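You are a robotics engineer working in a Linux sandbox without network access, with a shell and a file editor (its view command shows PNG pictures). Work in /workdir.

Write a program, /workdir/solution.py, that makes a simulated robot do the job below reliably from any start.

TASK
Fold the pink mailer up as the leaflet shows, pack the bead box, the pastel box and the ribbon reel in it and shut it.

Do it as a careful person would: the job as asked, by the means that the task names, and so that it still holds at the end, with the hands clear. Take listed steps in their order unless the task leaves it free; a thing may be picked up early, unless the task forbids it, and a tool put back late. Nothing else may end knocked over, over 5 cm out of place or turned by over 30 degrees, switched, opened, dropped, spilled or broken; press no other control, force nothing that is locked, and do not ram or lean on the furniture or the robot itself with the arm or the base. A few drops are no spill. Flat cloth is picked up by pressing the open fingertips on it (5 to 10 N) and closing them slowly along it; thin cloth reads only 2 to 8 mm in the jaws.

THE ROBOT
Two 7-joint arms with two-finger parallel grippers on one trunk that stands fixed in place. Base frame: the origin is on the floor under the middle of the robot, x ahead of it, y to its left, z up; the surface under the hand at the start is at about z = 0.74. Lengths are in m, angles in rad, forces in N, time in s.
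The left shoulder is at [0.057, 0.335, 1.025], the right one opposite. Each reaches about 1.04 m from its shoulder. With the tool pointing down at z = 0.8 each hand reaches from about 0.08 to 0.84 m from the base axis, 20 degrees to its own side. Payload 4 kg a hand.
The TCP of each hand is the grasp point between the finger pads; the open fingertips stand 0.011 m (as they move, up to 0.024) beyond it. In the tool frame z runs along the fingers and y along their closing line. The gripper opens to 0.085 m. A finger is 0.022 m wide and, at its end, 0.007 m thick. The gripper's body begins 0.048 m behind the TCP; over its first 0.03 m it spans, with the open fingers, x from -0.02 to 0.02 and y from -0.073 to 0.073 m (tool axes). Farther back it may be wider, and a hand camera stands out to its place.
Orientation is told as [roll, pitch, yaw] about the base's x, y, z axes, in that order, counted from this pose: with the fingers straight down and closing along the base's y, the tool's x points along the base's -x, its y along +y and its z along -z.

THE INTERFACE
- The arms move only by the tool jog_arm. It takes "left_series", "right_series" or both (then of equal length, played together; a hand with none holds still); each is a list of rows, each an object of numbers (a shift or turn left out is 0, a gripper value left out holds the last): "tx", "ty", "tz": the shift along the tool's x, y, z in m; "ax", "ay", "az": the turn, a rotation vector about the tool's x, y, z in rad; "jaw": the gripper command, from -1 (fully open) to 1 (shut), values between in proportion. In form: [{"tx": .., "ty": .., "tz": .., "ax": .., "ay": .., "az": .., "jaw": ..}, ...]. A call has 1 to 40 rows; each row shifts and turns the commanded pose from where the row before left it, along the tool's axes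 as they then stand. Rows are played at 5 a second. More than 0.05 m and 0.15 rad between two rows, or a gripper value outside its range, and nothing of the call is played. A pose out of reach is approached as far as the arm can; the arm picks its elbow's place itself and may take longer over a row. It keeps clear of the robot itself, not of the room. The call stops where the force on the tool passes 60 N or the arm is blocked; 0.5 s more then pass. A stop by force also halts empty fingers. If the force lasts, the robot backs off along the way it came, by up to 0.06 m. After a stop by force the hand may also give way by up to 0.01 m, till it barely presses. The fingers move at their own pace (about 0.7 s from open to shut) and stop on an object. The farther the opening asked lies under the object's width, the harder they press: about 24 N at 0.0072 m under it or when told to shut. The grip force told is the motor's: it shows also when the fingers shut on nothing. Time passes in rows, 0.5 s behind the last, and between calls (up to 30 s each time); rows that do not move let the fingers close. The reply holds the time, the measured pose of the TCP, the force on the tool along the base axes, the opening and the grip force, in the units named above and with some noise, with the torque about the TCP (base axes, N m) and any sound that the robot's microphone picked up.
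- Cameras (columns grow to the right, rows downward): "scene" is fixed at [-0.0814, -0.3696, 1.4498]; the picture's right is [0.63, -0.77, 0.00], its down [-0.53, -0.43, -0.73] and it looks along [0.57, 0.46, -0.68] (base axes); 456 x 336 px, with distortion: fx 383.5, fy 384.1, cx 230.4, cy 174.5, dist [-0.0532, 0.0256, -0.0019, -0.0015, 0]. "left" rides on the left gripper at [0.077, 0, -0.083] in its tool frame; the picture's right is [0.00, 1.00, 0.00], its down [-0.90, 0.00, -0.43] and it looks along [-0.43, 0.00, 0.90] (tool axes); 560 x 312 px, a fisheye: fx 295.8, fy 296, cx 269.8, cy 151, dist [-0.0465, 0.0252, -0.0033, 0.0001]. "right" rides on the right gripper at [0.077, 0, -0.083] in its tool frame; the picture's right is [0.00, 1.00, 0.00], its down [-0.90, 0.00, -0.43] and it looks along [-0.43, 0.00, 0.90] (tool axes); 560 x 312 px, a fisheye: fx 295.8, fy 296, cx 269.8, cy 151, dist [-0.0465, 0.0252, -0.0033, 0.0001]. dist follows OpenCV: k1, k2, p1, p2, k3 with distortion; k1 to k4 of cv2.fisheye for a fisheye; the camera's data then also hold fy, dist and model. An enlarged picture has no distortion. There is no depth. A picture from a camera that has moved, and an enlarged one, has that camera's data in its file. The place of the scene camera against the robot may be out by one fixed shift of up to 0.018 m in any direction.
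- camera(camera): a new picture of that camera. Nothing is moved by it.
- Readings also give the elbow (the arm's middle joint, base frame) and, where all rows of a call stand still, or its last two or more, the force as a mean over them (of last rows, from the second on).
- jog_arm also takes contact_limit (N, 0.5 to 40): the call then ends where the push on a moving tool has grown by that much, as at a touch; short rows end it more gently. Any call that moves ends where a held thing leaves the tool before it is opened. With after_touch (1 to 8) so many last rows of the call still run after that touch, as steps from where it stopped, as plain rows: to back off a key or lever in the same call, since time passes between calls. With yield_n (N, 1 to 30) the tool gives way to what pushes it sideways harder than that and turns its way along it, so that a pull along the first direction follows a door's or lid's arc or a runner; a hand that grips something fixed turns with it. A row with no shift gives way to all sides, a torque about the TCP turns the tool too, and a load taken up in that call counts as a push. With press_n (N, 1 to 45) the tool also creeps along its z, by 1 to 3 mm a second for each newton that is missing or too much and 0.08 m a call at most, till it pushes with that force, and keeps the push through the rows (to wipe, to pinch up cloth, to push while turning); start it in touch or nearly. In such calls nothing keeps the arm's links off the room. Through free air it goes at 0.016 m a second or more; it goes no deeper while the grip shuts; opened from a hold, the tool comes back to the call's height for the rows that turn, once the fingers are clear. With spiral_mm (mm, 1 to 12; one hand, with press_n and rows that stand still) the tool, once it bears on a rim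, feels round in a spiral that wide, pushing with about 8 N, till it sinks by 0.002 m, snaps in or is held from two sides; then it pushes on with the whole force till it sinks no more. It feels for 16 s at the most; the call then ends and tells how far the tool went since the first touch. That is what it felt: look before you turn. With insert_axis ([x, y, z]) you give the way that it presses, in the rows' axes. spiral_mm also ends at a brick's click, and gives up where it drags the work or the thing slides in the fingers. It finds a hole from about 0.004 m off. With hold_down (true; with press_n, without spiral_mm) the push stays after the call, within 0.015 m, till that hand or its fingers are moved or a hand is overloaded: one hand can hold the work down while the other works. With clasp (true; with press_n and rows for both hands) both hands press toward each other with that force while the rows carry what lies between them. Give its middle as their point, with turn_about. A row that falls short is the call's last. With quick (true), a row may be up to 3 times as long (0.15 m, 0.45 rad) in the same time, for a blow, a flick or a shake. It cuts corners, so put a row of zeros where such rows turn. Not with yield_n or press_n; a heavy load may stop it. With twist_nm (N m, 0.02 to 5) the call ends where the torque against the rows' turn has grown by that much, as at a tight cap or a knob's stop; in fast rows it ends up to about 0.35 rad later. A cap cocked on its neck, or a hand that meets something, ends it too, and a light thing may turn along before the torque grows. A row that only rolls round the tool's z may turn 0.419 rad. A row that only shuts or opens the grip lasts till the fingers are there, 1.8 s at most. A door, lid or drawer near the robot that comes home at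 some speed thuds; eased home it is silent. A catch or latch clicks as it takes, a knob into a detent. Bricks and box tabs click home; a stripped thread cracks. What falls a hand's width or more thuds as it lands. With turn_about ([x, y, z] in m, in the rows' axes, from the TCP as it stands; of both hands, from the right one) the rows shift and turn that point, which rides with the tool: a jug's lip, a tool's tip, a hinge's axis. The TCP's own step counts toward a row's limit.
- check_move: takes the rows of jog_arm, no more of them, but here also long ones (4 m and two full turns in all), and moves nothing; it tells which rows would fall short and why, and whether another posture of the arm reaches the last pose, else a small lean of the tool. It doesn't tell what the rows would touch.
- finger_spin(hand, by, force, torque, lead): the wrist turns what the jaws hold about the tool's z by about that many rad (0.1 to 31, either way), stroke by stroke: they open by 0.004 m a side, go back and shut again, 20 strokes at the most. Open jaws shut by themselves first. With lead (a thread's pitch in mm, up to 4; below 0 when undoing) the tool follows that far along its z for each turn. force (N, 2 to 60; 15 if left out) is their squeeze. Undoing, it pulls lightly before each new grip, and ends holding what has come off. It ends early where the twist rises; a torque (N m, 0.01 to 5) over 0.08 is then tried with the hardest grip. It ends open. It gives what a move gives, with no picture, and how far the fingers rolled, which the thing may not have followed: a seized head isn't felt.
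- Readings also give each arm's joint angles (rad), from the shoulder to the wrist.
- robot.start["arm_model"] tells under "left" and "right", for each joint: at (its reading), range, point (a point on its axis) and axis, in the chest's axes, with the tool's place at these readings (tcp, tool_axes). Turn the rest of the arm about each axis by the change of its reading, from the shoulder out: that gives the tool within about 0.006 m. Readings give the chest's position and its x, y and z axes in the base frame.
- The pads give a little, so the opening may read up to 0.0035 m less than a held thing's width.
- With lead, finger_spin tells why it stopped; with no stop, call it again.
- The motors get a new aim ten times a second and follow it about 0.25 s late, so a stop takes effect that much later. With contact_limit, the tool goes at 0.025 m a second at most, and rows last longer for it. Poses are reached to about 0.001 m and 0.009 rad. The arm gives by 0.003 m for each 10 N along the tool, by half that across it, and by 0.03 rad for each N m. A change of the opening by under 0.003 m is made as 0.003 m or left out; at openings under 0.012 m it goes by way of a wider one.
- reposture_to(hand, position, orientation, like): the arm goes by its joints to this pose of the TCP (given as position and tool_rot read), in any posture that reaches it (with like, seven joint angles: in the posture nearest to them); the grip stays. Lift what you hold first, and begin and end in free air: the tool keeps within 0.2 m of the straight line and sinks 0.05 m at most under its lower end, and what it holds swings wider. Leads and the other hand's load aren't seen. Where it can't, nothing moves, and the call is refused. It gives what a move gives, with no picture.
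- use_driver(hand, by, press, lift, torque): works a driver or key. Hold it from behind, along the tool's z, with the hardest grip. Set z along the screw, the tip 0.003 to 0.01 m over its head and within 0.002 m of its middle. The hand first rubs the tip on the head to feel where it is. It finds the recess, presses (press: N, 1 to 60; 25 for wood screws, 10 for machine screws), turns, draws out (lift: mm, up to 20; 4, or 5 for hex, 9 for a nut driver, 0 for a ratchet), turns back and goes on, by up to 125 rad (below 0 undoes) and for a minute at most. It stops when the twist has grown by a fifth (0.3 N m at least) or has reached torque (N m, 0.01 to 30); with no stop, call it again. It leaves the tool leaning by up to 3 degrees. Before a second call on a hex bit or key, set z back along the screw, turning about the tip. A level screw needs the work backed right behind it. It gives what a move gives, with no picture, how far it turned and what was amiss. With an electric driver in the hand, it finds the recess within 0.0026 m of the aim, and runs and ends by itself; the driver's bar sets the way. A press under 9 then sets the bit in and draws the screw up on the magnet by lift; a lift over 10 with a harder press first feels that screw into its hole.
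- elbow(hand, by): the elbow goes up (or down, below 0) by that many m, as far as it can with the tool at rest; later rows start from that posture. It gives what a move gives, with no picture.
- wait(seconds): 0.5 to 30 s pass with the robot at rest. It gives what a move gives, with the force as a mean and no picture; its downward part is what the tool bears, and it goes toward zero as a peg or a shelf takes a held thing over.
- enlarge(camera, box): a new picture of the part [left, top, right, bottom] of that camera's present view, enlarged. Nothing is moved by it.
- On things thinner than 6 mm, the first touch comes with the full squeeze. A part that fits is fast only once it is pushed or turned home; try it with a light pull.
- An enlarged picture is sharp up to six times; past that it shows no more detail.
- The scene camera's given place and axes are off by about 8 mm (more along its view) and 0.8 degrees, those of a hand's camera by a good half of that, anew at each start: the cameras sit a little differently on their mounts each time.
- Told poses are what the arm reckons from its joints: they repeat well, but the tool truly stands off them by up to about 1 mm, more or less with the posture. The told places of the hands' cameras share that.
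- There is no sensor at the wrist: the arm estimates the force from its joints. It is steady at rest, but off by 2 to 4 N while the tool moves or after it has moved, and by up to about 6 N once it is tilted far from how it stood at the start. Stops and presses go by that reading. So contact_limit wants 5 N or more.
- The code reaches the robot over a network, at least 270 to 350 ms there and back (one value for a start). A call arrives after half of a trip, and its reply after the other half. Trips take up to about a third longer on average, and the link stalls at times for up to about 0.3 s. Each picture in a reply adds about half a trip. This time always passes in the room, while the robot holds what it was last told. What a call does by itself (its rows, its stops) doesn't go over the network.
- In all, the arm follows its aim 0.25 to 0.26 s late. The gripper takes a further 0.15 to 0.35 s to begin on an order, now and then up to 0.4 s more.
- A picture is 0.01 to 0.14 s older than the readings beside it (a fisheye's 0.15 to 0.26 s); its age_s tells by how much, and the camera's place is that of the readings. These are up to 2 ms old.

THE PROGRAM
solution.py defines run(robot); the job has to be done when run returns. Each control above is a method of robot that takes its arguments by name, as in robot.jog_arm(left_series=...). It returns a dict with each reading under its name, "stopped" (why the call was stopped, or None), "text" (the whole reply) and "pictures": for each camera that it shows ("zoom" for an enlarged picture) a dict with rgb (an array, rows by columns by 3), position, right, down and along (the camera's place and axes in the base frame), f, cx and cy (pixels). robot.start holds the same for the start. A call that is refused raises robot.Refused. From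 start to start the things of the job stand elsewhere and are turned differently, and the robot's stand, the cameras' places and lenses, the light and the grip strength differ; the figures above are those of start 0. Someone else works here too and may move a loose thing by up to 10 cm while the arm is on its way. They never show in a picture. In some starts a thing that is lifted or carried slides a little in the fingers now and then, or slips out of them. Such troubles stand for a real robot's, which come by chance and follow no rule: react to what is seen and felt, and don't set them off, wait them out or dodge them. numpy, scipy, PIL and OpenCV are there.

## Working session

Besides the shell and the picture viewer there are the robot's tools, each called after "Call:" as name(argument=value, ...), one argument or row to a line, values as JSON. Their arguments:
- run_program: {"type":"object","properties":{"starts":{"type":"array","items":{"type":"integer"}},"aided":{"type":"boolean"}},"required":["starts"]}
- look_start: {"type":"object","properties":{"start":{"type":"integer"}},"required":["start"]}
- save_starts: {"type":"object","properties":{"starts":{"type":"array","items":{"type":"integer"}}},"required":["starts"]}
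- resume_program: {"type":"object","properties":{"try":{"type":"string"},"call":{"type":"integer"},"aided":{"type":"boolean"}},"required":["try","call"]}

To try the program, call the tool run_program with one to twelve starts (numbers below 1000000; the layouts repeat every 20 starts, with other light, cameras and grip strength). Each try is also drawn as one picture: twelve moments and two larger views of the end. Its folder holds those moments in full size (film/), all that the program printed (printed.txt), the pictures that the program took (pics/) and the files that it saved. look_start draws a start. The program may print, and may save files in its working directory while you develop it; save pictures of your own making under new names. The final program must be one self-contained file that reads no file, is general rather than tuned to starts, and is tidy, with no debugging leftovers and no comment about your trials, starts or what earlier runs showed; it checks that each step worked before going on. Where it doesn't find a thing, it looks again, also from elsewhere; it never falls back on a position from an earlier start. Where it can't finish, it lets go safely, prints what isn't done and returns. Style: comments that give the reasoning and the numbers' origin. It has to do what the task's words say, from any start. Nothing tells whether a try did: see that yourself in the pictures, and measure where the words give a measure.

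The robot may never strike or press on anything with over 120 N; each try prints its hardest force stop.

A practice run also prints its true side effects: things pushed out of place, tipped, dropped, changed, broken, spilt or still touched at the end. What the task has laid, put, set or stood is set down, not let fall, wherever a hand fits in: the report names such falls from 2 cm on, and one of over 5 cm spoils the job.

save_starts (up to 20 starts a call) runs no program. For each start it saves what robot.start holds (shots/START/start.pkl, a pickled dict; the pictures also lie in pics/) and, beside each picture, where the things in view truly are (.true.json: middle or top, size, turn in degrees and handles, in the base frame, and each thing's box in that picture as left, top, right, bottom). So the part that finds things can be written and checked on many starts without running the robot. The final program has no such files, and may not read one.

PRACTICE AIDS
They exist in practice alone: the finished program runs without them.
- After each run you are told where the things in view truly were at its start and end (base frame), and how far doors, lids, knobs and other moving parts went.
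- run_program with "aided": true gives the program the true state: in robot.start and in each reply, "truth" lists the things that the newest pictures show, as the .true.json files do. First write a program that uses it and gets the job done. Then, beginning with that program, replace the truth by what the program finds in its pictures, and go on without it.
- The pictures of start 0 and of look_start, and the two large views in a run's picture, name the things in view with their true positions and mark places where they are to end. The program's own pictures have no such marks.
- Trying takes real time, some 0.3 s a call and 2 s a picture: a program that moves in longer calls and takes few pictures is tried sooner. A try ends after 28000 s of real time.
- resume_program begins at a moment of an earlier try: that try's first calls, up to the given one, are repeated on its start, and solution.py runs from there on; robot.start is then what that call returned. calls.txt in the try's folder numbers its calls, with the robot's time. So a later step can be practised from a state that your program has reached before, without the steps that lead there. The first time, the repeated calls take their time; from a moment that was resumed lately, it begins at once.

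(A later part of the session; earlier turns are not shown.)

Call:
run_program(
  starts=[309,307,313,301,319,306,303,305,308,314,315,318],
  aided=true,
)

```text
start 309: the program ran to its end; ended at 805 s after 365 calls; force stops 0; side effects: none; picture: runs/047_start309/film.png
truly, at the start (base frame, m): pink mailer middle [0.453, 0.08, 0.741], turned 27.0 degrees; bead box middle [0.272, -0.222, 0.749], turned 44.0 degrees; pink mailer inside top [0.451, 0.083, 0.743], turned 27.0 degrees; pastel box middle [0.59, 0.286, 0.748], turned 124.0 degrees; ribbon reel middle [0.504, -0.208, 0.749], turned -17.0 degrees; pink mailer right back ear middle [0.515, 0.212, 0.741], turned to 0.0 degrees (shut 90.0, open 0.0); pink mailer right outer wall middle [0.564, 0.137, 0.741], turned to -0.0 degrees (shut 90.0, open 0.0); pink mailer right wall top middle [0.595, 0.152, 0.741], turned to 0.0 degrees (shut 90.0, open 0.0); pink mailer back wall middle [0.411, 0.16, 0.741], turned to -0.0 degrees (shut 90.0, open 0.0); pink mailer right inner wall middle [0.625, 0.168, 0.741], turned to 0.0 degrees (shut 90.0, open 0.0); pink mailer right lid wing middle [0.464, 0.288, 0.741], turned to 0.0 degrees (shut 90.0, open 0.0); pink mailer lid middle [0.371, 0.239, 0.741], turned to -0.0 degrees (shut 90.0, open 0.0); pink mailer right front ear middle [0.597, 0.053, 0.741], turned to -0.0 degrees (shut 90.0, open 0.0); pink mailer left front ear middle [0.39, -0.053, 0.741], turned to -0.0 degrees (shut 90.0, open 0.0); pink mailer front wall middle [0.494, -0.001, 0.741], turned to 0.0 degrees (shut 90.0, open 0.0); pink mailer left back ear middle [0.309, 0.106, 0.741], turned to 0.0 degrees (shut 90.0, open 0.0)
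truly, at the end (base frame, m): pink mailer right wall top middle [0.463, -0.034, 0.805], turned to 84.9 degrees (shut 90.0, open 0.0); pink mailer left wall top middle [0.466, 0.146, 0.805], turned to 88.8 degrees (shut 90.0, open 0.0); pink mailer right outer wall middle [0.463, -0.038, 0.773], turned to 89.6 degrees (shut 90.0, open 0.0); pink mailer left outer wall middle [0.466, 0.149, 0.773], turned to 89.6 degrees (shut 90.0, open 0.0); pink mailer left front ear middle [0.433, 0.146, 0.772], turned to 89.5 degrees (shut 90.0, open 0.0); pink mailer right inner wall middle [0.463, -0.031, 0.774], turned to 94.4 degrees (shut 90.0, open 0.0); pink mailer right lid wing middle [0.463, -0.024, 0.779], turned to 94.8 degrees (shut 90.0, open 0.0); pink mailer left inner wall middle [0.466, 0.142, 0.774], turned to 90.5 degrees (shut 90.0, open 0.0); pink mailer lid middle [0.464, 0.056, 0.802], turned to 91.2 degrees (shut 90.0, open 0.0); pink mailer front wall middle [0.405, 0.057, 0.773], turned to 89.2 degrees (shut 90.0, open 0.0); pink mailer tuck flap middle [0.408, 0.057, 0.772], turned to 88.4 degrees (shut 90.0, open 0.0); pink mailer back wall middle [0.522, 0.055, 0.773], turned to 91.1 degrees (shut 90.0, open 0.0); mailer leaflet middle [0.775, 0.017, 0.873], turned -88.0 degrees; owl wing middle [0.488, -0.515, 0.745], turned -76.0 degrees; teal t-shirt middle [0.433, 0.661, 0.763], its own corners (two of the hem, then the upper outer ends) [[0.353, 0.619, 0.742], [0.436, 0.581, 0.755], [0.51, 0.591, 0.751], [0.373, 0.75, 0.741]], the middle of its top edge [0.545, 0.658, 0.754], 24% lying open; owl beak middle [0.596, -0.531, 0.745], turned -55.0 degrees
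truly, parts that move: pink mailer right back ear turns from 90 (shut) to 0 (open) degrees: 0 at the start, -43.4 to 157.5 on the way, 89.5 at the end; pink mailer right outer wall turns from 90 (shut) to 0 (open) degrees: -0 at the start, -0.1 to 90.4 on the way, 89.6 at the end; pink mailer right wall top turns from 90 (shut) to 0 (open) degrees: 0 at the start, 0 to 99.1 on the way, 84.9 at the end; pink mailer back wall turns from 90 (shut) to 0 (open) degrees: -0 at the start, -0 to 152.1 on the way, 91.1 at the end; pink mailer right inner wall turns from 90 (shut) to 0 (open) degrees: 0 at the start, 0 to 108.9 on the way, 94.4 at the end; pink mailer right lid wing turns from 90 (shut) to 0 (open) degrees: 0 at the start, 0 to 161.1 on the way, 94.8 at the end; pink mailer lid turns from 90 (shut) to 0 (open) degrees: -0 at the start, -3.8 to 91.2 on the way, 91.2 at the end; pink mailer right front ear turns from 90 (shut) to 0 (open) degrees: -0 at the start, -4.9 to 165.2 on the way, 89.5 at the end
The mailer is folded, packed and shut.

start 307: the program ran to its end; ended at 842 s after 394 calls; force stops 0; side effects: none; picture: runs/047_start307/film.png
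truly, at the start (base frame, m): pink mailer middle [0.489, 0.045, 0.741], turned -100.0 degrees; bead box middle [0.467, -0.297, 0.749], turned 166.0 degrees; pink mailer inside top [0.493, 0.044, 0.743], turned -100.0 degrees; pastel box middle [0.671, 0.197, 0.748], turned -154.0 degrees; ribbon reel middle [0.592, -0.24, 0.749], turned 47.0 degrees; pink mailer left outer wall middle [0.51, 0.168, 0.741], turned to -0.0 degrees (shut 90.0, open 0.0); pink mailer left wall top middle [0.516, 0.202, 0.741], turned to 0.0 degrees (shut 90.0, open 0.0); pink mailer left inner wall middle [0.522, 0.236, 0.741], turned to 0.0 degrees (shut 90.0, open 0.0); pink mailer left back ear middle [0.596, 0.144, 0.741], turned to 0.0 degrees (shut 90.0, open 0.0); pink mailer left front ear middle [0.421, 0.174, 0.741], turned to -0.0 degrees (shut 90.0, open 0.0); pink mailer right inner wall middle [0.456, -0.147, 0.741], turned to 0.0 degrees (shut 90.0, open 0.0); pink mailer back wall middle [0.578, 0.03, 0.741], turned to -0.0 degrees (shut 90.0, open 0.0); pink mailer front wall middle [0.4, 0.06, 0.741], turned to 0.0 degrees (shut 90.0, open 0.0); pink mailer left lid wing middle [0.684, 0.118, 0.741], turned to 0.0 degrees (shut 90.0, open 0.0); pink mailer right wall top middle [0.462, -0.113, 0.741], turned to 0.0 degrees (shut 90.0, open 0.0); pink mailer right outer wall middle [0.468, -0.078, 0.741], turned to -0.0 degrees (shut 90.0, open 0.0)
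truly, at the end (base frame, m): pink mailer right wall top middle [0.478, -0.088, 0.805], turned to 87.8 degrees (shut 90.0, open 0.0); pink mailer left wall top middle [0.483, 0.093, 0.804], turned to 92.9 degrees (shut 90.0, open 0.0); pink mailer right outer wall middle [0.478, -0.091, 0.773], turned to 89.6 degrees (shut 90.0, open 0.0); pink mailer left outer wall middle [0.483, 0.096, 0.773], turned to 89.6 degrees (shut 90.0, open 0.0); pink mailer left front ear middle [0.45, 0.093, 0.772], turned to 89.5 degrees (shut 90.0, open 0.0); pink mailer right inner wall middle [0.478, -0.084, 0.774], turned to 91.5 degrees (shut 90.0, open 0.0); pink mailer right lid wing middle [0.479, -0.077, 0.779], turned to 96.8 degrees (shut 90.0, open 0.0); pink mailer left inner wall middle [0.483, 0.089, 0.773], turned to 86.4 degrees (shut 90.0, open 0.0); pink mailer lid middle [0.481, 0.002, 0.802], turned to 91.2 degrees (shut 90.0, open 0.0); pink mailer front wall middle [0.421, 0.004, 0.773], turned to 89.3 degrees (shut 90.0, open 0.0); pink mailer tuck flap middle [0.424, 0.004, 0.772], turned to 88.4 degrees (shut 90.0, open 0.0); pink mailer back wall middle [0.539, 0.001, 0.773], turned to 91.1 degrees (shut 90.0, open 0.0); owl wing middle [0.638, -0.515, 0.745], turned -76.0 degrees
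truly, parts that move: pink mailer left outer wall turns from 90 (shut) to 0 (open) degrees: -0 at the start, -0 to 90.4 on the way, 89.6 at the end; pink mailer left wall top turns from 90 (shut) to 0 (open) degrees: 0 at the start, 0 to 99.6 on the way, 92.9 at the end; pink mailer left inner wall turns from 90 (shut) to 0 (open) degrees: 0 at the start, 0 to 109.6 on the way, 86.4 at the end; pink mailer left back ear turns from 90 (shut) to 0 (open) degrees: 0 at the start, -40.1 to 157.7 on the way, 89.5 at the end; pink mailer left front ear turns from 90 (shut) to 0 (open) degrees: -0 at the start, -6.3 to 166 on the way, 89.5 at the end; pink mailer right inner wall turns from 90 (shut) to 0 (open) degrees: 0 at the start, 0 to 109.4 on the way, 91.5 at the end; pink mailer back wall turns from 90 (shut) to 0 (open) degrees: -0 at the start, -0 to 151.4 on the way, 91.1 at the end; pink mailer front wall turns from 90 (shut) to 0 (open) degrees: 0 at the start, 0 to 137.9 on the way, 89.3 at the end
The mailer is folded, packed and shut.

start 313: the program ran to its end; ended at 909 s after 413 calls; force stops 0; side effects: none; picture: runs/047_start313/film.png
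truly, at the start (base frame, m): pink mailer middle [0.444, 0.067, 0.741], turned -69.0 degrees; bead box middle [0.329, -0.151, 0.749], turned -99.0 degrees; pink mailer inside top [0.448, 0.068, 0.743], turned -69.0 degrees; pastel box middle [0.459, 0.401, 0.748], turned -64.0 degrees; ribbon reel middle [0.422, -0.186, 0.749], turned 74.0 degrees; pink mailer right front ear middle [0.404, -0.074, 0.741], turned to -0.0 degrees (shut 90.0, open 0.0); pink mailer right wall top middle [0.503, -0.082, 0.741], turned to 0.0 degrees (shut 90.0, open 0.0); pink mailer right inner wall middle [0.515, -0.114, 0.741], turned to 0.0 degrees (shut 90.0, open 0.0); pink mailer left back ear middle [0.485, 0.208, 0.741], turned to 0.0 degrees (shut 90.0, open 0.0); pink mailer right outer wall middle [0.49, -0.049, 0.741], turned to -0.0 degrees (shut 90.0, open 0.0); pink mailer left inner wall middle [0.373, 0.248, 0.741], turned to 0.0 degrees (shut 90.0, open 0.0); pink mailer left wall top middle [0.386, 0.216, 0.741], turned to 0.0 degrees (shut 90.0, open 0.0); pink mailer left outer wall middle [0.398, 0.183, 0.741], turned to -0.0 degrees (shut 90.0, open 0.0); pink mailer left lid wing middle [0.573, 0.231, 0.741], turned to 0.0 degrees (shut 90.0, open 0.0); pink mailer right back ear middle [0.57, -0.009, 0.741], turned to 0.0 degrees (shut 90.0, open 0.0); pink mailer front wall middle [0.36, 0.034, 0.741], turned to 0.0 degrees (shut 90.0, open 0.0)
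truly, at the end (base frame, m): pink mailer right wall top middle [0.462, -0.084, 0.805], turned to 86.7 degrees (shut 90.0, open 0.0); pink mailer left wall top middle [0.46, 0.096, 0.805], turned to 89.2 degrees (shut 90.0, open 0.0); pink mailer right outer wall middle [0.462, -0.088, 0.773], turned to 89.6 degrees (shut 90.0, open 0.0); pink mailer left outer wall middle [0.46, 0.1, 0.773], turned to 89.6 degrees (shut 90.0, open 0.0); pink mailer left front ear middle [0.427, 0.096, 0.772], turned to 89.5 degrees (shut 90.0, open 0.0); pink mailer right inner wall middle [0.462, -0.08, 0.774], turned to 92.6 degrees (shut 90.0, open 0.0); pink mailer right lid wing middle [0.462, -0.074, 0.779], turned to 94.8 degrees (shut 90.0, open 0.0); pink mailer left inner wall middle [0.46, 0.092, 0.774], turned to 90.1 degrees (shut 90.0, open 0.0); pink mailer lid middle [0.461, 0.006, 0.803], turned to 90.8 degrees (shut 90.0, open 0.0); pink mailer tuck flap middle [0.404, 0.005, 0.772], turned to 88.8 degrees (shut 90.0, open 0.0); pink mailer front wall middle [0.401, 0.005, 0.773], turned to 89.2 degrees (shut 90.0, open 0.0); pink mailer back wall middle [0.519, 0.007, 0.773], turned to 91.1 degrees (shut 90.0, open 0.0); owl wing middle [0.538, -0.465, 0.745], turned -76.0 degrees; owl beak middle [0.646, -0.481, 0.745], turned -55.0 degrees; owl belly middle [0.498, -0.565, 0.745], turned -114.0 degrees; mailer leaflet middle [0.837, 0.07, 0.873], turned -90.0 degrees
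truly, parts that move: pink mailer right front ear turns from 90 (shut) to 0 (open) degrees: -0 at the start, -6.5 to 164.8 on the way, 89.5 at the end; pink mailer right wall top turns from 90 (shut) to 0 (open) degrees: 0 at the start, 0 to 98.4 on the way, 86.7 at the end; pink mailer right inner wall turns from 90 (shut) to 0 (open) degrees: 0 at the start, 0 to 109.5 on the way, 92.6 at the end; pink mailer left back ear turns from 90 (shut) to 0 (open) degrees: 0 at the start, -35.1 to 156.9 on the way, 89.5 at the end; pink mailer right outer wall turns from 90 (shut) to 0 (open) degrees: -0 at the start, -0.1 to 90.4 on the way, 89.6 at the end; pink mailer left inner wall turns from 90 (shut) to 0 (open) degrees: 0 at the start, 0 to 110.1 on the way, 90.1 at the end; pink mailer left wall top turns from 90 (shut) to 0 (open) degrees: 0 at the start, 0 to 99.4 on the way, 89.2 at the end; pink mailer left outer wall turns from 90 (shut) to 0 (open) degrees: -0 at the start, -0 to 90.4 on the way, 89.6 at the end
The mailer is folded, packed and shut.

start 301: the program ran to its end; ended at 945 s after 421 calls; force stops 0; side effects: none; picture: runs/047_start301/film.png
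truly, at the start (base frame, m): pink mailer middle [0.341, 0.018, 0.741], turned -92.0 degrees; bead box middle [0.488, -0.244, 0.749], turned -156.0 degrees; pink mailer inside top [0.345, 0.018, 0.743], turned -92.0 degrees; pastel box middle [0.445, 0.274, 0.748], turned -97.0 degrees; ribbon reel middle [0.58, -0.181, 0.749], turned 131.0 degrees; pink mailer left lid wing middle [0.524, 0.118, 0.741], turned to 0.0 degrees (shut 90.0, open 0.0); pink mailer left back ear middle [0.434, 0.132, 0.741], turned to 0.0 degrees (shut 90.0, open 0.0); pink mailer lid middle [0.521, 0.013, 0.741], turned to -0.0 degrees (shut 90.0, open 0.0); pink mailer tuck flap middle [0.606, 0.011, 0.741], turned to -0.0 degrees (shut 90.0, open 0.0); pink mailer back wall middle [0.432, 0.015, 0.741], turned to -0.0 degrees (shut 90.0, open 0.0); pink mailer left outer wall middle [0.345, 0.143, 0.741], turned to -0.0 degrees (shut 90.0, open 0.0); pink mailer left wall top middle [0.346, 0.178, 0.741], turned to 0.0 degrees (shut 90.0, open 0.0); pink mailer left inner wall middle [0.347, 0.212, 0.741], turned to 0.0 degrees (shut 90.0, open 0.0); pink mailer right lid wing middle [0.519, -0.092, 0.741], turned to 0.0 degrees (shut 90.0, open 0.0); pink mailer right inner wall middle [0.336, -0.176, 0.741], turned to 0.0 degrees (shut 90.0, open 0.0); pink mailer right back ear middle [0.427, -0.101, 0.741], turned to 0.0 degrees (shut 90.0, open 0.0)
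truly, at the end (base frame, m): pink mailer left wall top middle [0.463, 0.119, 0.804], turned to 92.8 degrees (shut 90.0, open 0.0); pink mailer right wall top middle [0.467, -0.061, 0.805], turned to 85.3 degrees (shut 90.0, open 0.0); pink mailer left outer wall middle [0.463, 0.122, 0.773], turned to 89.6 degrees (shut 90.0, open 0.0); pink mailer right outer wall middle [0.467, -0.065, 0.773], turned to 89.6 degrees (shut 90.0, open 0.0); pink mailer left front ear middle [0.43, 0.118, 0.772], turned to 89.5 degrees (shut 90.0, open 0.0); pink mailer left inner wall middle [0.463, 0.115, 0.773], turned to 86.5 degrees (shut 90.0, open 0.0); pink mailer right lid wing middle [0.467, -0.052, 0.779], turned to 93.8 degrees (shut 90.0, open 0.0); pink mailer right inner wall middle [0.467, -0.058, 0.774], turned to 94.0 degrees (shut 90.0, open 0.0); pink mailer lid middle [0.465, 0.029, 0.803], turned to 90.7 degrees (shut 90.0, open 0.0); pink mailer tuck flap middle [0.408, 0.028, 0.773], turned to 88.9 degrees (shut 90.0, open 0.0); pink mailer front wall middle [0.405, 0.028, 0.773], turned to 89.2 degrees (shut 90.0, open 0.0); pink mailer back wall middle [0.523, 0.03, 0.773], turned to 91.1 degrees (shut 90.0, open 0.0); owl wing middle [0.538, -0.465, 0.745], turned -76.0 degrees; owl beak middle [0.646, -0.481, 0.745], turned -55.0 degrees; owl belly middle [0.498, -0.565, 0.745], turned -114.0 degrees; mailer leaflet middle [0.827, 0.044, 0.873], turned -89.0 degrees
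truly, parts that move: pink mailer left lid wing turns from 90 (shut) to 0 (open) degrees: 0 at the start, 0 to 164.7 on the way, 96.8 at the end; pink mailer left back ear turns from 90 (shut) to 0 (open) degrees: 0 at the start, -32.9 to 160.7 on the way, 89.5 at the end; pink mailer lid turns from 90 (shut) to 0 (open) degrees: -0 at the start, -3.6 to 90.7 on the way, 90.7 at the end; pink mailer tuck flap turns from 90 (shut) to 0 (open) degrees: -0 at the start, -0 to 109.2 on the way, 88.9 at the end; pink mailer back wall turns from 90 (shut) to 0 (open) degrees: -0 at the start, -0 to 149.5 on the way, 91.1 at the end; pink mailer left outer wall turns from 90 (shut) to 0 (open) degrees: -0 at the start, -0 to 90.4 on the way, 89.6 at the end; pink mailer left wall top turns from 90 (shut) to 0 (open) degrees: 0 at the start, 0 to 99.7 on the way, 92.8 at the end; pink mailer left inner wall turns from 90 (shut) to 0 (open) degrees: 0 at the start, 0 to 105.1 on the way, 86.5 at the end
The mailer is folded, packed and shut.

start 319: the program ran to its end; ended at 739 s after 343 calls; force stops 0; side effects: none; picture: runs/047_start319/film.png
truly, at the start (base frame, m): pink mailer middle [0.339, 0.018, 0.741], turned -99.0 degrees; bead box middle [0.622, -0.233, 0.749], turned 69.0 degrees; pink mailer inside top [0.343, 0.017, 0.743], turned -99.0 degrees; pastel box middle [0.629, 0.24, 0.748], turned 63.0 degrees; ribbon reel middle [0.487, -0.266, 0.749], turned 142.0 degrees; pink mailer left back ear middle [0.446, 0.117, 0.741], turned to 0.0 degrees (shut 90.0, open 0.0); pink mailer left lid wing middle [0.534, 0.092, 0.741], turned to 0.0 degrees (shut 90.0, open 0.0); pink mailer left inner wall middle [0.371, 0.209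, 0.741], turned to 0.0 degrees (shut 90.0, open 0.0); pink mailer left wall top middle [0.366, 0.175, 0.741], turned to 0.0 degrees (shut 90.0, open 0.0); pink mailer left outer wall middle [0.36, 0.141, 0.741], turned to -0.0 degrees (shut 90.0, open 0.0); pink mailer lid middle [0.516, -0.012, 0.741], turned to -0.0 degrees (shut 90.0, open 0.0); pink mailer back wall middle [0.429, 0.003, 0.741], turned to -0.0 degrees (shut 90.0, open 0.0); pink mailer right lid wing middle [0.5, -0.116, 0.741], turned to 0.0 degrees (shut 90.0, open 0.0); pink mailer right back ear middle [0.408, -0.112, 0.741], turned to 0.0 degrees (shut 90.0, open 0.0); pink mailer left front ear middle [0.27, 0.147, 0.741], turned to -0.0 degrees (shut 90.0, open 0.0); pink mailer tuck flap middle [0.6, -0.026, 0.741], turned to -0.0 degrees (shut 90.0, open 0.0)
truly, at the end (base frame, m): pink mailer left wall top middle [0.457, 0.126, 0.805], turned to 87.2 degrees (shut 90.0, open 0.0); pink mailer right wall top middle [0.452, -0.054, 0.805], turned to 85.6 degrees (shut 90.0, open 0.0); pink mailer left front ear middle [0.424, 0.127, 0.772], turned to 89.5 degrees (shut 90.0, open 0.0); pink mailer left outer wall middle [0.457, 0.13, 0.773], turned to 89.6 degrees (shut 90.0, open 0.0); pink mailer right outer wall middle [0.452, -0.057, 0.773], turned to 89.6 degrees (shut 90.0, open 0.0); pink mailer left inner wall middle [0.457, 0.122, 0.774], turned to 92.2 degrees (shut 90.0, open 0.0); pink mailer left lid wing middle [0.458, 0.116, 0.779], turned to 95.0 degrees (shut 90.0, open 0.0); pink mailer right inner wall middle [0.452, -0.05, 0.774], turned to 93.7 degrees (shut 90.0, open 0.0); pink mailer right lid wing middle [0.453, -0.044, 0.779], turned to 95.5 degrees (shut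 90.0, open 0.0); pink mailer lid middle [0.455, 0.036, 0.802], turned to 91.1 degrees (shut 90.0, open 0.0); pink mailer front wall middle [0.395, 0.038, 0.773], turned to 89.2 degrees (shut 90.0, open 0.0); pink mailer tuck flap middle [0.398, 0.038, 0.772], turned to 88.5 degrees (shut 90.0, open 0.0); pink mailer back wall middle [0.513, 0.034, 0.773], turned to 91.2 degrees (shut 90.0, open 0.0); owl wing middle [0.488, -0.515, 0.745], turned -76.0 degrees; mailer leaflet middle [0.778, 0.01, 0.873], turned -91.0 degrees; owl beak middle [0.596, -0.531, 0.745], turned -55.0 degrees
truly, parts that move: pink mailer left back ear turns from 90 (shut) to 0 (open) degrees: 0 at the start, -32.3 to 157.2 on the way, 89.5 at the end; pink mailer left lid wing turns from 90 (shut) to 0 (open) degrees: 0 at the start, 0 to 161.4 on the way, 95 at the end; pink mailer left inner wall turns from 90 (shut) to 0 (open) degrees: 0 at the start, 0 to 108.3 on the way, 92.2 at the end; pink mailer left wall top turns from 90 (shut) to 0 (open) degrees: 0 at the start, 0 to 99.6 on the way, 87.2 at the end; pink mailer left outer wall turns from 90 (shut) to 0 (open) degrees: -0 at the start, -0 to 90.4 on the way, 89.6 at the end; pink mailer lid turns from 90 (shut) to 0 (open) degrees: -0 at the start, -3.9 to 91.1 on the way, 91.1 at the end; pink mailer back wall turns from 90 (shut) to 0 (open) degrees: -0 at the start, -0 to 149.3 on the way, 91.2 at the end; pink mailer right lid wing turns from 90 (shut) to 0 (open) degrees: 0 at the start, 0 to 162.3 on the way, 95.5 at the end
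The mailer is folded, packed and shut.

start 306: the program ran to its end; ended at 891 s after 408 calls; force stops 0; side effects: none; picture: runs/047_start306/film.png
truly, at the start (base frame, m): pink mailer middle [0.312, -0.087, 0.741], turned -97.0 degrees; bead box middle [0.577, -0.339, 0.749], turned -51.0 degrees; pink mailer inside top [0.316, -0.087, 0.743], turned -97.0 degrees; pastel box middle [0.614, 0.185, 0.748], turned 133.0 degrees; ribbon reel middle [0.435, -0.324, 0.749], turned -86.0 degrees; pink mailer right lid wing middle [0.477, -0.214, 0.741], turned to 0.0 degrees (shut 90.0, open 0.0); pink mailer right back ear middle [0.386, -0.213, 0.741], turned to 0.0 degrees (shut 90.0, open 0.0); pink mailer left lid wing middle [0.504, -0.005, 0.741], turned to 0.0 degrees (shut 90.0, open 0.0); pink mailer right inner wall middle [0.287, -0.279, 0.741], turned to 0.0 degrees (shut 90.0, open 0.0); pink mailer left back ear middle [0.415, 0.017, 0.741], turned to 0.0 degrees (shut 90.0, open 0.0); mailer leaflet middle [0.776, -0.094, 0.873], turned -88.0 degrees; pink mailer right wall top middle [0.292, -0.245, 0.741], turned to 0.0 degrees (shut 90.0, open 0.0); pink mailer lid middle [0.49, -0.109, 0.741], turned to -0.0 degrees (shut 90.0, open 0.0); pink mailer tuck flap middle [0.574, -0.12, 0.741], turned to -0.0 degrees (shut 90.0, open 0.0); pink mailer right outer wall middle [0.296, -0.211, 0.741], turned to -0.0 degrees (shut 90.0, open 0.0); pink mailer back wall middle [0.402, -0.098, 0.741], turned to -0.0 degrees (shut 90.0, open 0.0)
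truly, at the end (base frame, m): pink mailer left wall top middle [0.468, 0.085, 0.805], turned to 85.7 degrees (shut 90.0, open 0.0); pink mailer right wall top middle [0.468, -0.095, 0.805], turned to 84.9 degrees (shut 90.0, open 0.0); pink mailer left outer wall middle [0.468, 0.088, 0.773], turned to 89.6 degrees (shut 90.0, open 0.0); pink mailer left front ear middle [0.435, 0.085, 0.772], turned to 89.5 degrees (shut 90.0, open 0.0); pink mailer right outer wall middle [0.468, -0.099, 0.773], turned to 89.6 degrees (shut 90.0, open 0.0); pink mailer left inner wall middle [0.468, 0.081, 0.774], turned to 93.6 degrees (shut 90.0, open 0.0); pink mailer right inner wall middle [0.468, -0.091, 0.774], turned to 94.4 degrees (shut 90.0, open 0.0); pink mailer right lid wing middle [0.469, -0.086, 0.779], turned to 93.4 degrees (shut 90.0, open 0.0); pink mailer lid middle [0.468, -0.005, 0.802], turned to 91.1 degrees (shut 90.0, open 0.0); pink mailer front wall middle [0.409, -0.005, 0.773], turned to 89.2 degrees (shut 90.0, open 0.0); pink mailer tuck flap middle [0.412, -0.005, 0.772], turned to 88.5 degrees (shut 90.0, open 0.0); pink mailer back wall middle [0.526, -0.005, 0.773], turned to 91.2 degrees (shut 90.0, open 0.0); mailer leaflet middle [0.776, -0.094, 0.873], turned -88.0 degrees; teal t-shirt middle [0.434, 0.561, 0.763], its own corners (two of the hem, then the upper outer ends) [[0.353, 0.519, 0.742], [0.436, 0.481, 0.755], [0.51, 0.491, 0.751], [0.373, 0.65, 0.741]], the middle of its top edge [0.545, 0.558, 0.754], 24% lying open; owl wing middle [0.488, -0.615, 0.745], turned -76.0 degrees
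truly, parts that move: pink mailer right lid wing turns from 90 (shut) to 0 (open) degrees: 0 at the start, 0 to 158.5 on the way, 93.4 at the end; pink mailer right back ear turns from 90 (shut) to 0 (open) degrees: 0 at the start, -37.6 to 158 on the way, 89.5 at the end; pink mailer left lid wing turns from 90 (shut) to 0 (open) degrees: 0 at the start, 0 to 160.1 on the way, 94 at the end; pink mailer right inner wall turns from 90 (shut) to 0 (open) degrees: 0 at the start, 0 to 109.5 on the way, 94.4 at the end; pink mailer left back ear turns from 90 (shut) to 0 (open) degrees: 0 at the start, -37.6 to 156 on the way, 89.5 at the end; pink mailer right wall top turns from 90 (shut) to 0 (open) degrees: 0 at the start, 0 to 98.8 on the way, 84.9 at the end; pink mailer lid turns from 90 (shut) to 0 (open) degrees: -0 at the start, -3.5 to 91.1 on the way, 91.1 at the end; pink mailer tuck flap turns from 90 (shut) to 0 (open) degrees: -0 at the start, -0.8 to 111.8 on the way, 88.5 at the end
The mailer is folded, packed and shut.

start 303: the program ran to its end; ended at 782 s after 369 calls; force stops 0; side effects: none; picture: runs/047_start303/film.png
truly, at the start (base frame, m): pink mailer middle [0.367, -0.047, 0.741], turned -91.0 degrees; bead box middle [0.429, -0.339, 0.749], turned -127.0 degrees; pink mailer inside top [0.371, -0.047, 0.743], turned -91.0 degrees; pastel box middle [0.508, 0.242, 0.748], turned 124.0 degrees; ribbon reel middle [0.54, -0.253, 0.749], turned -97.0 degrees; owl wing middle [0.488, -0.565, 0.745], turned -76.0 degrees; owl beak middle [0.596, -0.581, 0.745], turned -55.0 degrees; pink mailer left back ear middle [0.458, 0.067, 0.741], turned to 0.0 degrees (shut 90.0, open 0.0); pink mailer left outer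 wall middle [0.369, 0.078, 0.741], turned to -0.0 degrees (shut 90.0, open 0.0); pink mailer left wall top middle [0.37, 0.113, 0.741], turned to 0.0 degrees (shut 90.0, open 0.0); pink mailer left lid wing middle [0.549, 0.055, 0.741], turned to 0.0 degrees (shut 90.0, open 0.0); pink mailer left inner wall middle [0.371, 0.147, 0.741], turned to 0.0 degrees (shut 90.0, open 0.0); pink mailer back wall middle [0.458, -0.049, 0.741], turned to -0.0 degrees (shut 90.0, open 0.0); eye disc middle [0.573, -0.675, 0.745], turned 90.0 degrees; pink mailer lid middle [0.546, -0.05, 0.741], turned to -0.0 degrees (shut 90.0, open 0.0); owl belly middle [0.448, -0.665, 0.745], turned -114.0 degrees
truly, at the end (base frame, m): pink mailer right wall top middle [0.46, -0.086, 0.805], turned to 86.3 degrees (shut 90.0, open 0.0); pink mailer left wall top middle [0.462, 0.095, 0.805], turned to 88.4 degrees (shut 90.0, open 0.0); pink mailer right outer wall middle [0.46, -0.089, 0.773], turned to 89.6 degrees (shut 90.0, open 0.0); pink mailer left outer wall middle [0.462, 0.098, 0.773], turned to 89.6 degrees (shut 90.0, open 0.0); pink mailer left front ear middle [0.429, 0.095, 0.772], turned to 89.5 degrees (shut 90.0, open 0.0); pink mailer right inner wall middle [0.46, -0.082, 0.774], turned to 93.1 degrees (shut 90.0, open 0.0); pink mailer left inner wall middle [0.462, 0.091, 0.774], turned to 90.9 degrees (shut 90.0, open 0.0); pink mailer right lid wing middle [0.461, -0.075, 0.779], turned to 96.5 degrees (shut 90.0, open 0.0); pink mailer lid middle [0.462, 0.004, 0.802], turned to 91.1 degrees (shut 90.0, open 0.0); pink mailer front wall middle [0.402, 0.005, 0.773], turned to 89.3 degrees (shut 90.0, open 0.0); pink mailer tuck flap middle [0.405, 0.005,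 0.772], turned to 88.5 degrees (shut 90.0, open 0.0); pink mailer back wall middle [0.52, 0.004, 0.773], turned to 91.1 degrees (shut 90.0, open 0.0); mailer leaflet middle [0.777, -0.053, 0.873], turned -92.0 degrees; teal t-shirt middle [0.434, 0.611, 0.763], its own corners (two of the hem, then the upper outer ends) [[0.353, 0.569, 0.742], [0.436, 0.531, 0.755], [0.51, 0.541, 0.751], [0.373, 0.7, 0.741]], the middle of its top edge [0.545, 0.608, 0.754], 24% lying open; owl beak middle [0.596, -0.581, 0.745], turned -55.0 degrees
truly, parts that move: pink mailer left back ear turns from 90 (shut) to 0 (open) degrees: 0 at the start, -34.2 to 157.4 on the way, 89.5 at the end; pink mailer left outer wall turns from 90 (shut) to 0 (open) degrees: -0 at the start, -0 to 90.4 on the way, 89.6 at the end; pink mailer left wall top turns from 90 (shut) to 0 (open) degrees: 0 at the start, 0 to 98.9 on the way, 88.4 at the end; pink mailer left lid wing turns from 90 (shut) to 0 (open) degrees: 0 at the start, 0 to 160.7 on the way, 94.6 at the end; pink mailer left inner wall turns from 90 (shut) to 0 (open) degrees: 0 at the start, 0 to 109.9 on the way, 90.9 at the end; pink mailer back wall turns from 90 (shut) to 0 (open) degrees: -0 at the start, -0 to 149.9 on the way, 91.1 at the end; pink mailer lid turns from 90 (shut) to 0 (open) degrees: -0 at the start, -4.2 to 91.1 on the way, 91.1 at the end; pink mailer left front ear turns from 90 (shut) to 0 (open) degrees: -0 at the start, -7.3 to 164.4 on the way, 89.5 at the end
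Trouble with the front wall: a finger came down on something.
Trouble with packing the bead box: the bead box is not square between the fingers.
The mailer is folded, packed and shut.

start 305: the program ran to its end; ended at 746 s after 351 calls; force stops 0; side effects: none; picture: runs/047_start305/film.png
truly, at the start (base frame, m): pink mailer middle [0.408, -0.083, 0.741], turned -93.0 degrees; bead box middle [0.591, -0.332, 0.749], turned -98.0 degrees; pink mailer inside top [0.412, -0.083, 0.743], turned -93.0 degrees; pastel box middle [0.553, 0.197, 0.748], turned -132.0 degrees; ribbon reel middle [0.49, -0.357, 0.749], turned 153.0 degrees; pink mailer left wall top middle [0.417, 0.077, 0.741], turned to 0.0 degrees (shut 90.0, open 0.0); pink mailer left inner wall middle [0.419, 0.111, 0.741], turned to 0.0 degrees (shut 90.0, open 0.0); pink mailer left outer wall middle [0.415, 0.042, 0.741], turned to -0.0 degrees (shut 90.0, open 0.0); pink mailer left back ear middle [0.503, 0.028, 0.741], turned to 0.0 degrees (shut 90.0, open 0.0); pink mailer left front ear middle [0.325, 0.039, 0.741], turned to -0.0 degrees (shut 90.0, open 0.0); pink mailer left lid wing middle [0.594, 0.012, 0.741], turned to 0.0 degrees (shut 90.0, open 0.0); owl wing middle [0.538, -0.615, 0.745], turned -76.0 degrees; pink mailer back wall middle [0.498, -0.088, 0.741], turned to -0.0 degrees (shut 90.0, open 0.0); pink mailer right inner wall middle [0.396, -0.276, 0.741], turned to 0.0 degrees (shut 90.0, open 0.0); pink mailer front wall middle [0.317, -0.077, 0.741], turned to 0.0 degrees (shut 90.0, open 0.0); owl beak middle [0.646, -0.631, 0.745], turned -55.0 degrees
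truly, at the end (base frame, m): pink mailer right wall top middle [0.46, -0.124, 0.805], turned to 87.2 degrees (shut 90.0, open 0.0); pink mailer left wall top middle [0.46, 0.056, 0.805], turned to 85.3 degrees (shut 90.0, open 0.0); pink mailer right outer wall middle [0.46, -0.128, 0.773], turned to 89.6 degrees (shut 90.0, open 0.0); pink mailer left outer wall middle [0.46, 0.059, 0.773], turned to 89.6 degrees (shut 90.0, open 0.0); pink mailer left front ear middle [0.427, 0.056, 0.772], turned to 89.5 degrees (shut 90.0, open 0.0); pink mailer right inner wall middle [0.46, -0.121, 0.774], turned to 92.1 degrees (shut 90.0, open 0.0); pink mailer left inner wall middle [0.46, 0.052, 0.774], turned to 94.0 degrees (shut 90.0, open 0.0); pink mailer right lid wing middle [0.46, -0.114, 0.779], turned to 96.3 degrees (shut 90.0, open 0.0); pink mailer left lid wing middle [0.461, 0.046, 0.779], turned to 95.6 degrees (shut 90.0, open 0.0); pink mailer lid middle [0.46, -0.034, 0.802], turned to 91.2 degrees (shut 90.0, open 0.0); pink mailer front wall middle [0.401, -0.034, 0.773], turned to 89.3 degrees (shut 90.0, open 0.0); pink mailer tuck flap middle [0.404, -0.034, 0.772], turned to 88.4 degrees (shut 90.0, open 0.0); pink mailer back wall middle [0.518, -0.034, 0.773], turned to 91.1 degrees (shut 90.0, open 0.0); teal t-shirt middle [0.484, 0.561, 0.763], its own corners (two of the hem, then the upper outer ends) [[0.403, 0.519, 0.742], [0.486, 0.481, 0.755], [0.56, 0.491, 0.751], [0.423, 0.65, 0.741]], the middle of its top edge [0.595, 0.558, 0.754], 24% lying open; mailer leaflet middle [0.831, -0.065, 0.873], turned -89.0 degrees
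truly, parts that move: pink mailer left wall top turns from 90 (shut) to 0 (open) degrees: 0 at the start, 0 to 99.7 on the way, 85.3 at the end; pink mailer left inner wall turns from 90 (shut) to 0 (open) degrees: 0 at the start, 0 to 107.4 on the way, 94 at the end; pink mailer left outer wall turns from 90 (shut) to 0 (open) degrees: -0 at the start, -0 to 90.4 on the way, 89.6 at the end; pink mailer left back ear turns from 90 (shut) to 0 (open) degrees: 0 at the start, -34 to 155.4 on the way, 89.5 at the end; pink mailer left front ear turns from 90 (shut) to 0 (open) degrees: -0 at the start, -5 to 163.4 on the way, 89.5 at the end; pink mailer left lid wing turns from 90 (shut) to 0 (open) degrees: 0 at the start, 0 to 162.5 on the way, 95.6 at the end; pink mailer back wall turns from 90 (shut) to 0 (open) degrees: -0 at the start, -0 to 149.8 on the way, 91.1 at the end; pink mailer right inner wall turns from 90 (shut) to 0 (open) degrees: 0 at the start, 0 to 110 on the way, 92.1 at the end
The mailer is folded, packed and shut.

start 308: the program ran to its end; ended at 765 s after 350 calls; force stops 0; side effects: none; picture: runs/047_start308/film.png
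truly, at the start (base frame, m): pink mailer middle [0.481, -0.072, 0.741], turned -60.0 degrees; bead box middle [0.507, -0.364, 0.749], turned 115.0 degrees; pink mailer inside top [0.484, -0.07, 0.743], turned -60.0 degrees; pastel box middle [0.692, 0.231, 0.748], turned -44.0 degrees; ribbon reel middle [0.629, -0.36, 0.749], turned -29.0 degrees; pink mailer left back ear middle [0.501, 0.073, 0.741], turned to 0.0 degrees (shut 90.0, open 0.0); pink mailer left wall top middle [0.401, 0.067, 0.741], turned to 0.0 degrees (shut 90.0, open 0.0); pink mailer left outer wall middle [0.419, 0.036, 0.741], turned to -0.0 degrees (shut 90.0, open 0.0); pink mailer left inner wall middle [0.384, 0.096, 0.741], turned to 0.0 degrees (shut 90.0, open 0.0); pink mailer right inner wall middle [0.577, -0.241, 0.741], turned to 0.0 degrees (shut 90.0, open 0.0); pink mailer left lid wing middle [0.585, 0.109, 0.741], turned to 0.0 degrees (shut 90.0, open 0.0); pink mailer right front ear middle [0.461, -0.217, 0.741], turned to -0.0 degrees (shut 90.0, open 0.0); pink mailer left front ear middle [0.346, -0.016, 0.741], turned to -0.0 degrees (shut 90.0, open 0.0); pink mailer back wall middle [0.56, -0.027, 0.741], turned to -0.0 degrees (shut 90.0, open 0.0); owl wing middle [0.588, -0.615, 0.745], turned -76.0 degrees; pink mailer right wall top middle [0.56, -0.211, 0.741], turned to 0.0 degrees (shut 90.0, open 0.0)
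truly, at the end (base frame, m): pink mailer left wall top middle [0.486, 0.088, 0.805], turned to 87.5 degrees (shut 90.0, open 0.0); pink mailer right wall top middle [0.489, -0.092, 0.805], turned to 84.2 degrees (shut 90.0, open 0.0); pink mailer left outer wall middle [0.485, 0.091, 0.773], turned to 89.6 degrees (shut 90.0, open 0.0); pink mailer left front ear middle [0.452, 0.087, 0.772], turned to 89.5 degrees (shut 90.0, open 0.0); pink mailer right outer wall middle [0.489, -0.096, 0.773], turned to 89.6 degrees (shut 90.0, open 0.0); pink mailer left inner wall middle [0.486, 0.084, 0.774], turned to 91.9 degrees (shut 90.0, open 0.0); pink mailer right inner wall middle [0.489, -0.089, 0.774], turned to 95.1 degrees (shut 90.0, open 0.0); pink mailer right lid wing middle [0.489, -0.082, 0.78], turned to 94.7 degrees (shut 90.0, open 0.0); pink mailer lid middle [0.487, -0.002, 0.803], turned to 90.5 degrees (shut 90.0, open 0.0); pink mailer tuck flap middle [0.431, -0.003, 0.773], turned to 89.1 degrees (shut 90.0, open 0.0); pink mailer front wall middle [0.428, -0.003, 0.773], turned to 89.2 degrees (shut 90.0, open 0.0); pink mailer back wall middle [0.545, -0.001, 0.773], turned to 91.2 degrees (shut 90.0, open 0.0); teal t-shirt middle [0.534, 0.561, 0.763], its own corners (two of the hem, then the upper outer ends) [[0.453, 0.519, 0.742], [0.536, 0.481, 0.755], [0.61, 0.491, 0.751], [0.473, 0.65, 0.741]], the middle of its top edge [0.645, 0.558, 0.754], 24% lying open; mailer leaflet middle [0.878, -0.172, 0.873], turned -91.0 degrees
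truly, parts that move: pink mailer left back ear turns from 90 (shut) to 0 (open) degrees: 0 at the start, -30.3 to 158.3 on the way, 89.5 at the end; pink mailer left wall top turns from 90 (shut) to 0 (open) degrees: 0 at the start, 0 to 99.7 on the way, 87.5 at the end; pink mailer left outer wall turns from 90 (shut) to 0 (open) degrees: -0 at the start, -0 to 90.4 on the way, 89.6 at the end; pink mailer left inner wall turns from 90 (shut) to 0 (open) degrees: 0 at the start, 0 to 109.6 on the way, 91.9 at the end; pink mailer right inner wall turns from 90 (shut) to 0 (open) degrees: 0 at the start, 0 to 109.3 on the way, 95.1 at the end; pink mailer left lid wing turns from 90 (shut) to 0 (open) degrees: 0 at the start, 0 to 164.3 on the way, 97 at the end; pink mailer right front ear turns from 90 (shut) to 0 (open) degrees: -0 at the start, -0.1 to 165.8 on the way, 89.5 at the end; pink mailer left front ear turns from 90 (shut) to 0 (open) degrees: -0 at the start, -0.1 to 163.9 on the way, 89.5 at the end
Trouble with packing the ribbon reel: the ribbon reel is not square between the fingers.
The mailer is folded, packed and shut.

start 314: the program ran to its end; ended at 825 s after 383 calls; force stops 0; side effects: none; picture: runs/047_start314/film.png
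truly, at the start (base frame, m): pink mailer middle [0.405, -0.157, 0.741], turned -76.0 degrees; bead box middle [0.663, -0.385, 0.749], turned -127.0 degrees; pink mailer inside top [0.409, -0.156, 0.743], turned -76.0 degrees; pastel box middle [0.498, 0.228, 0.748], turned 158.0 degrees; ribbon reel middle [0.369, -0.419, 0.749], turned -154.0 degrees; pink mailer right inner wall middle [0.451, -0.346, 0.741], turned to 0.0 degrees (shut 90.0, open 0.0); pink mailer right wall top middle [0.443, -0.313, 0.741], turned to 0.0 degrees (shut 90.0, open 0.0); pink mailer right outer wall middle [0.434, -0.279, 0.741], turned to -0.0 degrees (shut 90.0, open 0.0); pink mailer right back ear middle [0.519, -0.249, 0.741], turned to 0.0 degrees (shut 90.0, open 0.0); pink mailer right front ear middle [0.346, -0.291, 0.741], turned to -0.0 degrees (shut 90.0, open 0.0); pink mailer left lid wing middle [0.555, -0.012, 0.741], turned to 0.0 degrees (shut 90.0, open 0.0); pink mailer right lid wing middle [0.605, -0.217, 0.741], turned to 0.0 degrees (shut 90.0, open 0.0); pink mailer left back ear middle [0.464, -0.023, 0.741], turned to 0.0 degrees (shut 90.0, open 0.0); owl wing middle [0.538, -0.615, 0.745], turned -76.0 degrees; pink mailer left inner wall middle [0.358, 0.031, 0.741], turned to 0.0 degrees (shut 90.0, open 0.0); pink mailer left wall top middle [0.367, -0.002, 0.741], turned to 0.0 degrees (shut 90.0, open 0.0)
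truly, at the end (base frame, m): pink mailer right wall top middle [0.461, -0.08, 0.805], turned to 85.9 degrees (shut 90.0, open 0.0); pink mailer left wall top middle [0.462, 0.1, 0.804], turned to 93.7 degrees (shut 90.0, open 0.0); pink mailer right outer wall middle [0.461, -0.083, 0.773], turned to 89.6 degrees (shut 90.0, open 0.0); pink mailer left outer wall middle [0.462, 0.104, 0.773], turned to 89.6 degrees (shut 90.0, open 0.0); pink mailer left front ear middle [0.428, 0.1, 0.772], turned to 89.5 degrees (shut 90.0, open 0.0); pink mailer right inner wall middle [0.461, -0.076, 0.774], turned to 93.5 degrees (shut 90.0, open 0.0); pink mailer left inner wall middle [0.462, 0.096, 0.773], turned to 85.6 degrees (shut 90.0, open 0.0); pink mailer right lid wing middle [0.462, -0.069, 0.779], turned to 96.6 degrees (shut 90.0, open 0.0); pink mailer left lid wing middle [0.462, 0.089, 0.779], turned to 96.2 degrees (shut 90.0, open 0.0); pink mailer lid middle [0.462, 0.01, 0.802], turned to 91.1 degrees (shut 90.0, open 0.0); pink mailer front wall middle [0.402, 0.01, 0.773], turned to 89.2 degrees (shut 90.0, open 0.0); pink mailer tuck flap middle [0.405, 0.01, 0.772], turned to 88.4 degrees (shut 90.0, open 0.0); pink mailer back wall middle [0.52, 0.01, 0.773], turned to 91.1 degrees (shut 90.0, open 0.0); teal t-shirt middle [0.484, 0.561, 0.763], its own corners (two of the hem, then the upper outer ends) [[0.403, 0.519, 0.742], [0.486, 0.481, 0.755], [0.56, 0.491, 0.751], [0.423, 0.65, 0.741]], the middle of its top edge [0.595, 0.558, 0.754], 24% lying open; mailer leaflet middle [0.829, -0.066, 0.873], turned -92.0 degrees
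truly, parts that move: pink mailer right inner wall turns from 90 (shut) to 0 (open) degrees: 0 at the start, -0.1 to 110 on the way, 93.5 at the end; pink mailer right wall top turns from 90 (shut) to 0 (open) degrees: 0 at the start, -0.1 to 98.8 on the way, 85.9 at the end; pink mailer right outer wall turns from 90 (shut) to 0 (open) degrees: -0 at the start, -0.1 to 90.4 on the way, 89.6 at the end; pink mailer right back ear turns from 90 (shut) to 0 (open) degrees: 0 at the start, -38.1 to 159.1 on the way, 89.5 at the end; pink mailer right front ear turns from 90 (shut) to 0 (open) degrees: -0 at the start, -6.4 to 163.5 on the way, 89.5 at the end; pink mailer left lid wing turns from 90 (shut) to 0 (open) degrees: 0 at the start, 0 to 163.4 on the way, 96.2 at the end; pink mailer right lid wing turns from 90 (shut) to 0 (open) degrees: 0 at the start, 0 to 164 on the way, 96.6 at the end; pink mailer left back ear turns from 90 (shut) to 0 (open) degrees: 0 at the start, -38.1 to 158.6 on the way, 89.5 at the end
The mailer is folded, packed and shut.

start 315: the program ran to its end; ended at 813 s after 378 calls; force stops 0; side effects: none; picture: runs/047_start315/film.png
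truly, at the start (base frame, m): pink mailer middle [0.326, -0.025, 0.741], turned -97.0 degrees; bead box middle [0.565, -0.234, 0.749], turned -108.0 degrees; pink mailer inside top [0.33, -0.025, 0.743], turned -97.0 degrees; pastel box middle [0.485, 0.323, 0.748], turned -178.0 degrees; ribbon reel middle [0.354, -0.315, 0.749], turned -51.0 degrees; pink mailer left back ear middle [0.429, 0.079, 0.741], turned to 0.0 degrees (shut 90.0, open 0.0); pink mailer left lid wing middle [0.518, 0.057, 0.741], turned to 0.0 degrees (shut 90.0, open 0.0); pink mailer left outer wall middle [0.342, 0.099, 0.741], turned to -0.0 degrees (shut 90.0, open 0.0); pink mailer left wall top middle [0.346, 0.134, 0.741], turned to 0.0 degrees (shut 90.0, open 0.0); pink mailer back wall middle [0.416, -0.036, 0.741], turned to -0.0 degrees (shut 90.0, open 0.0); pink mailer left inner wall middle [0.35, 0.168, 0.741], turned to 0.0 degrees (shut 90.0, open 0.0); pink mailer lid middle [0.504, -0.047, 0.741], turned to -0.0 degrees (shut 90.0, open 0.0); pink mailer right lid wing middle [0.492, -0.152, 0.741], turned to 0.0 degrees (shut 90.0, open 0.0); pink mailer right back ear middle [0.4, -0.151, 0.741], turned to 0.0 degrees (shut 90.0, open 0.0); pink mailer tuck flap middle [0.589, -0.058, 0.741], turned to -0.0 degrees (shut 90.0, open 0.0); pink mailer left front ear middle [0.252, 0.102, 0.741], turned to -0.0 degrees (shut 90.0, open 0.0)
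truly, at the end (base frame, m): pink mailer middle [0.476, -0.002, 0.741], turned -90.0 degrees; bead box middle [0.499, 0.039, 0.752], turned 1.0 degrees; pink mailer inside top [0.48, -0.002, 0.743], turned -90.0 degrees; pastel box middle [0.45, -0.012, 0.751], turned 91.0 degrees; ribbon reel middle [0.507, -0.031, 0.752], turned 39.0 degrees; pink mailer left lid wing middle [0.535, 0.103, 0.863], turned to 0.1 degrees (shut 90.0, open 0.0); pink mailer right lid wing middle [0.534, -0.108, 0.863], turned to 1.2 degrees (shut 90.0, open 0.0); pink mailer left wall top middle [0.476, 0.088, 0.805], turned to 84.3 degrees (shut 90.0, open 0.0); pink mailer right wall top middle [0.475, -0.092, 0.805], turned to 86.4 degrees (shut 90.0, open 0.0); pink mailer left outer wall middle [0.476, 0.091, 0.773], turned to 89.6 degrees (shut 90.0, open 0.0); pink mailer right outer wall middle [0.475, -0.096, 0.773], turned to 89.6 degrees (shut 90.0, open 0.0); pink mailer left front ear middle [0.443, 0.088, 0.772], turned to 89.5 degrees (shut 90.0, open 0.0); pink mailer left inner wall middle [0.476, 0.084, 0.774], turned to 95.0 degrees (shut 90.0, open 0.0); pink mailer right inner wall middle [0.475, -0.088, 0.774], turned to 92.9 degrees (shut 90.0, open 0.0); pink mailer left back ear middle [0.509, 0.088, 0.772], turned to 89.5 degrees (shut 90.0, open 0.0); pink mailer tuck flap middle [0.535, -0.002, 0.947], turned to 0.9 degrees (shut 90.0, open 0.0)
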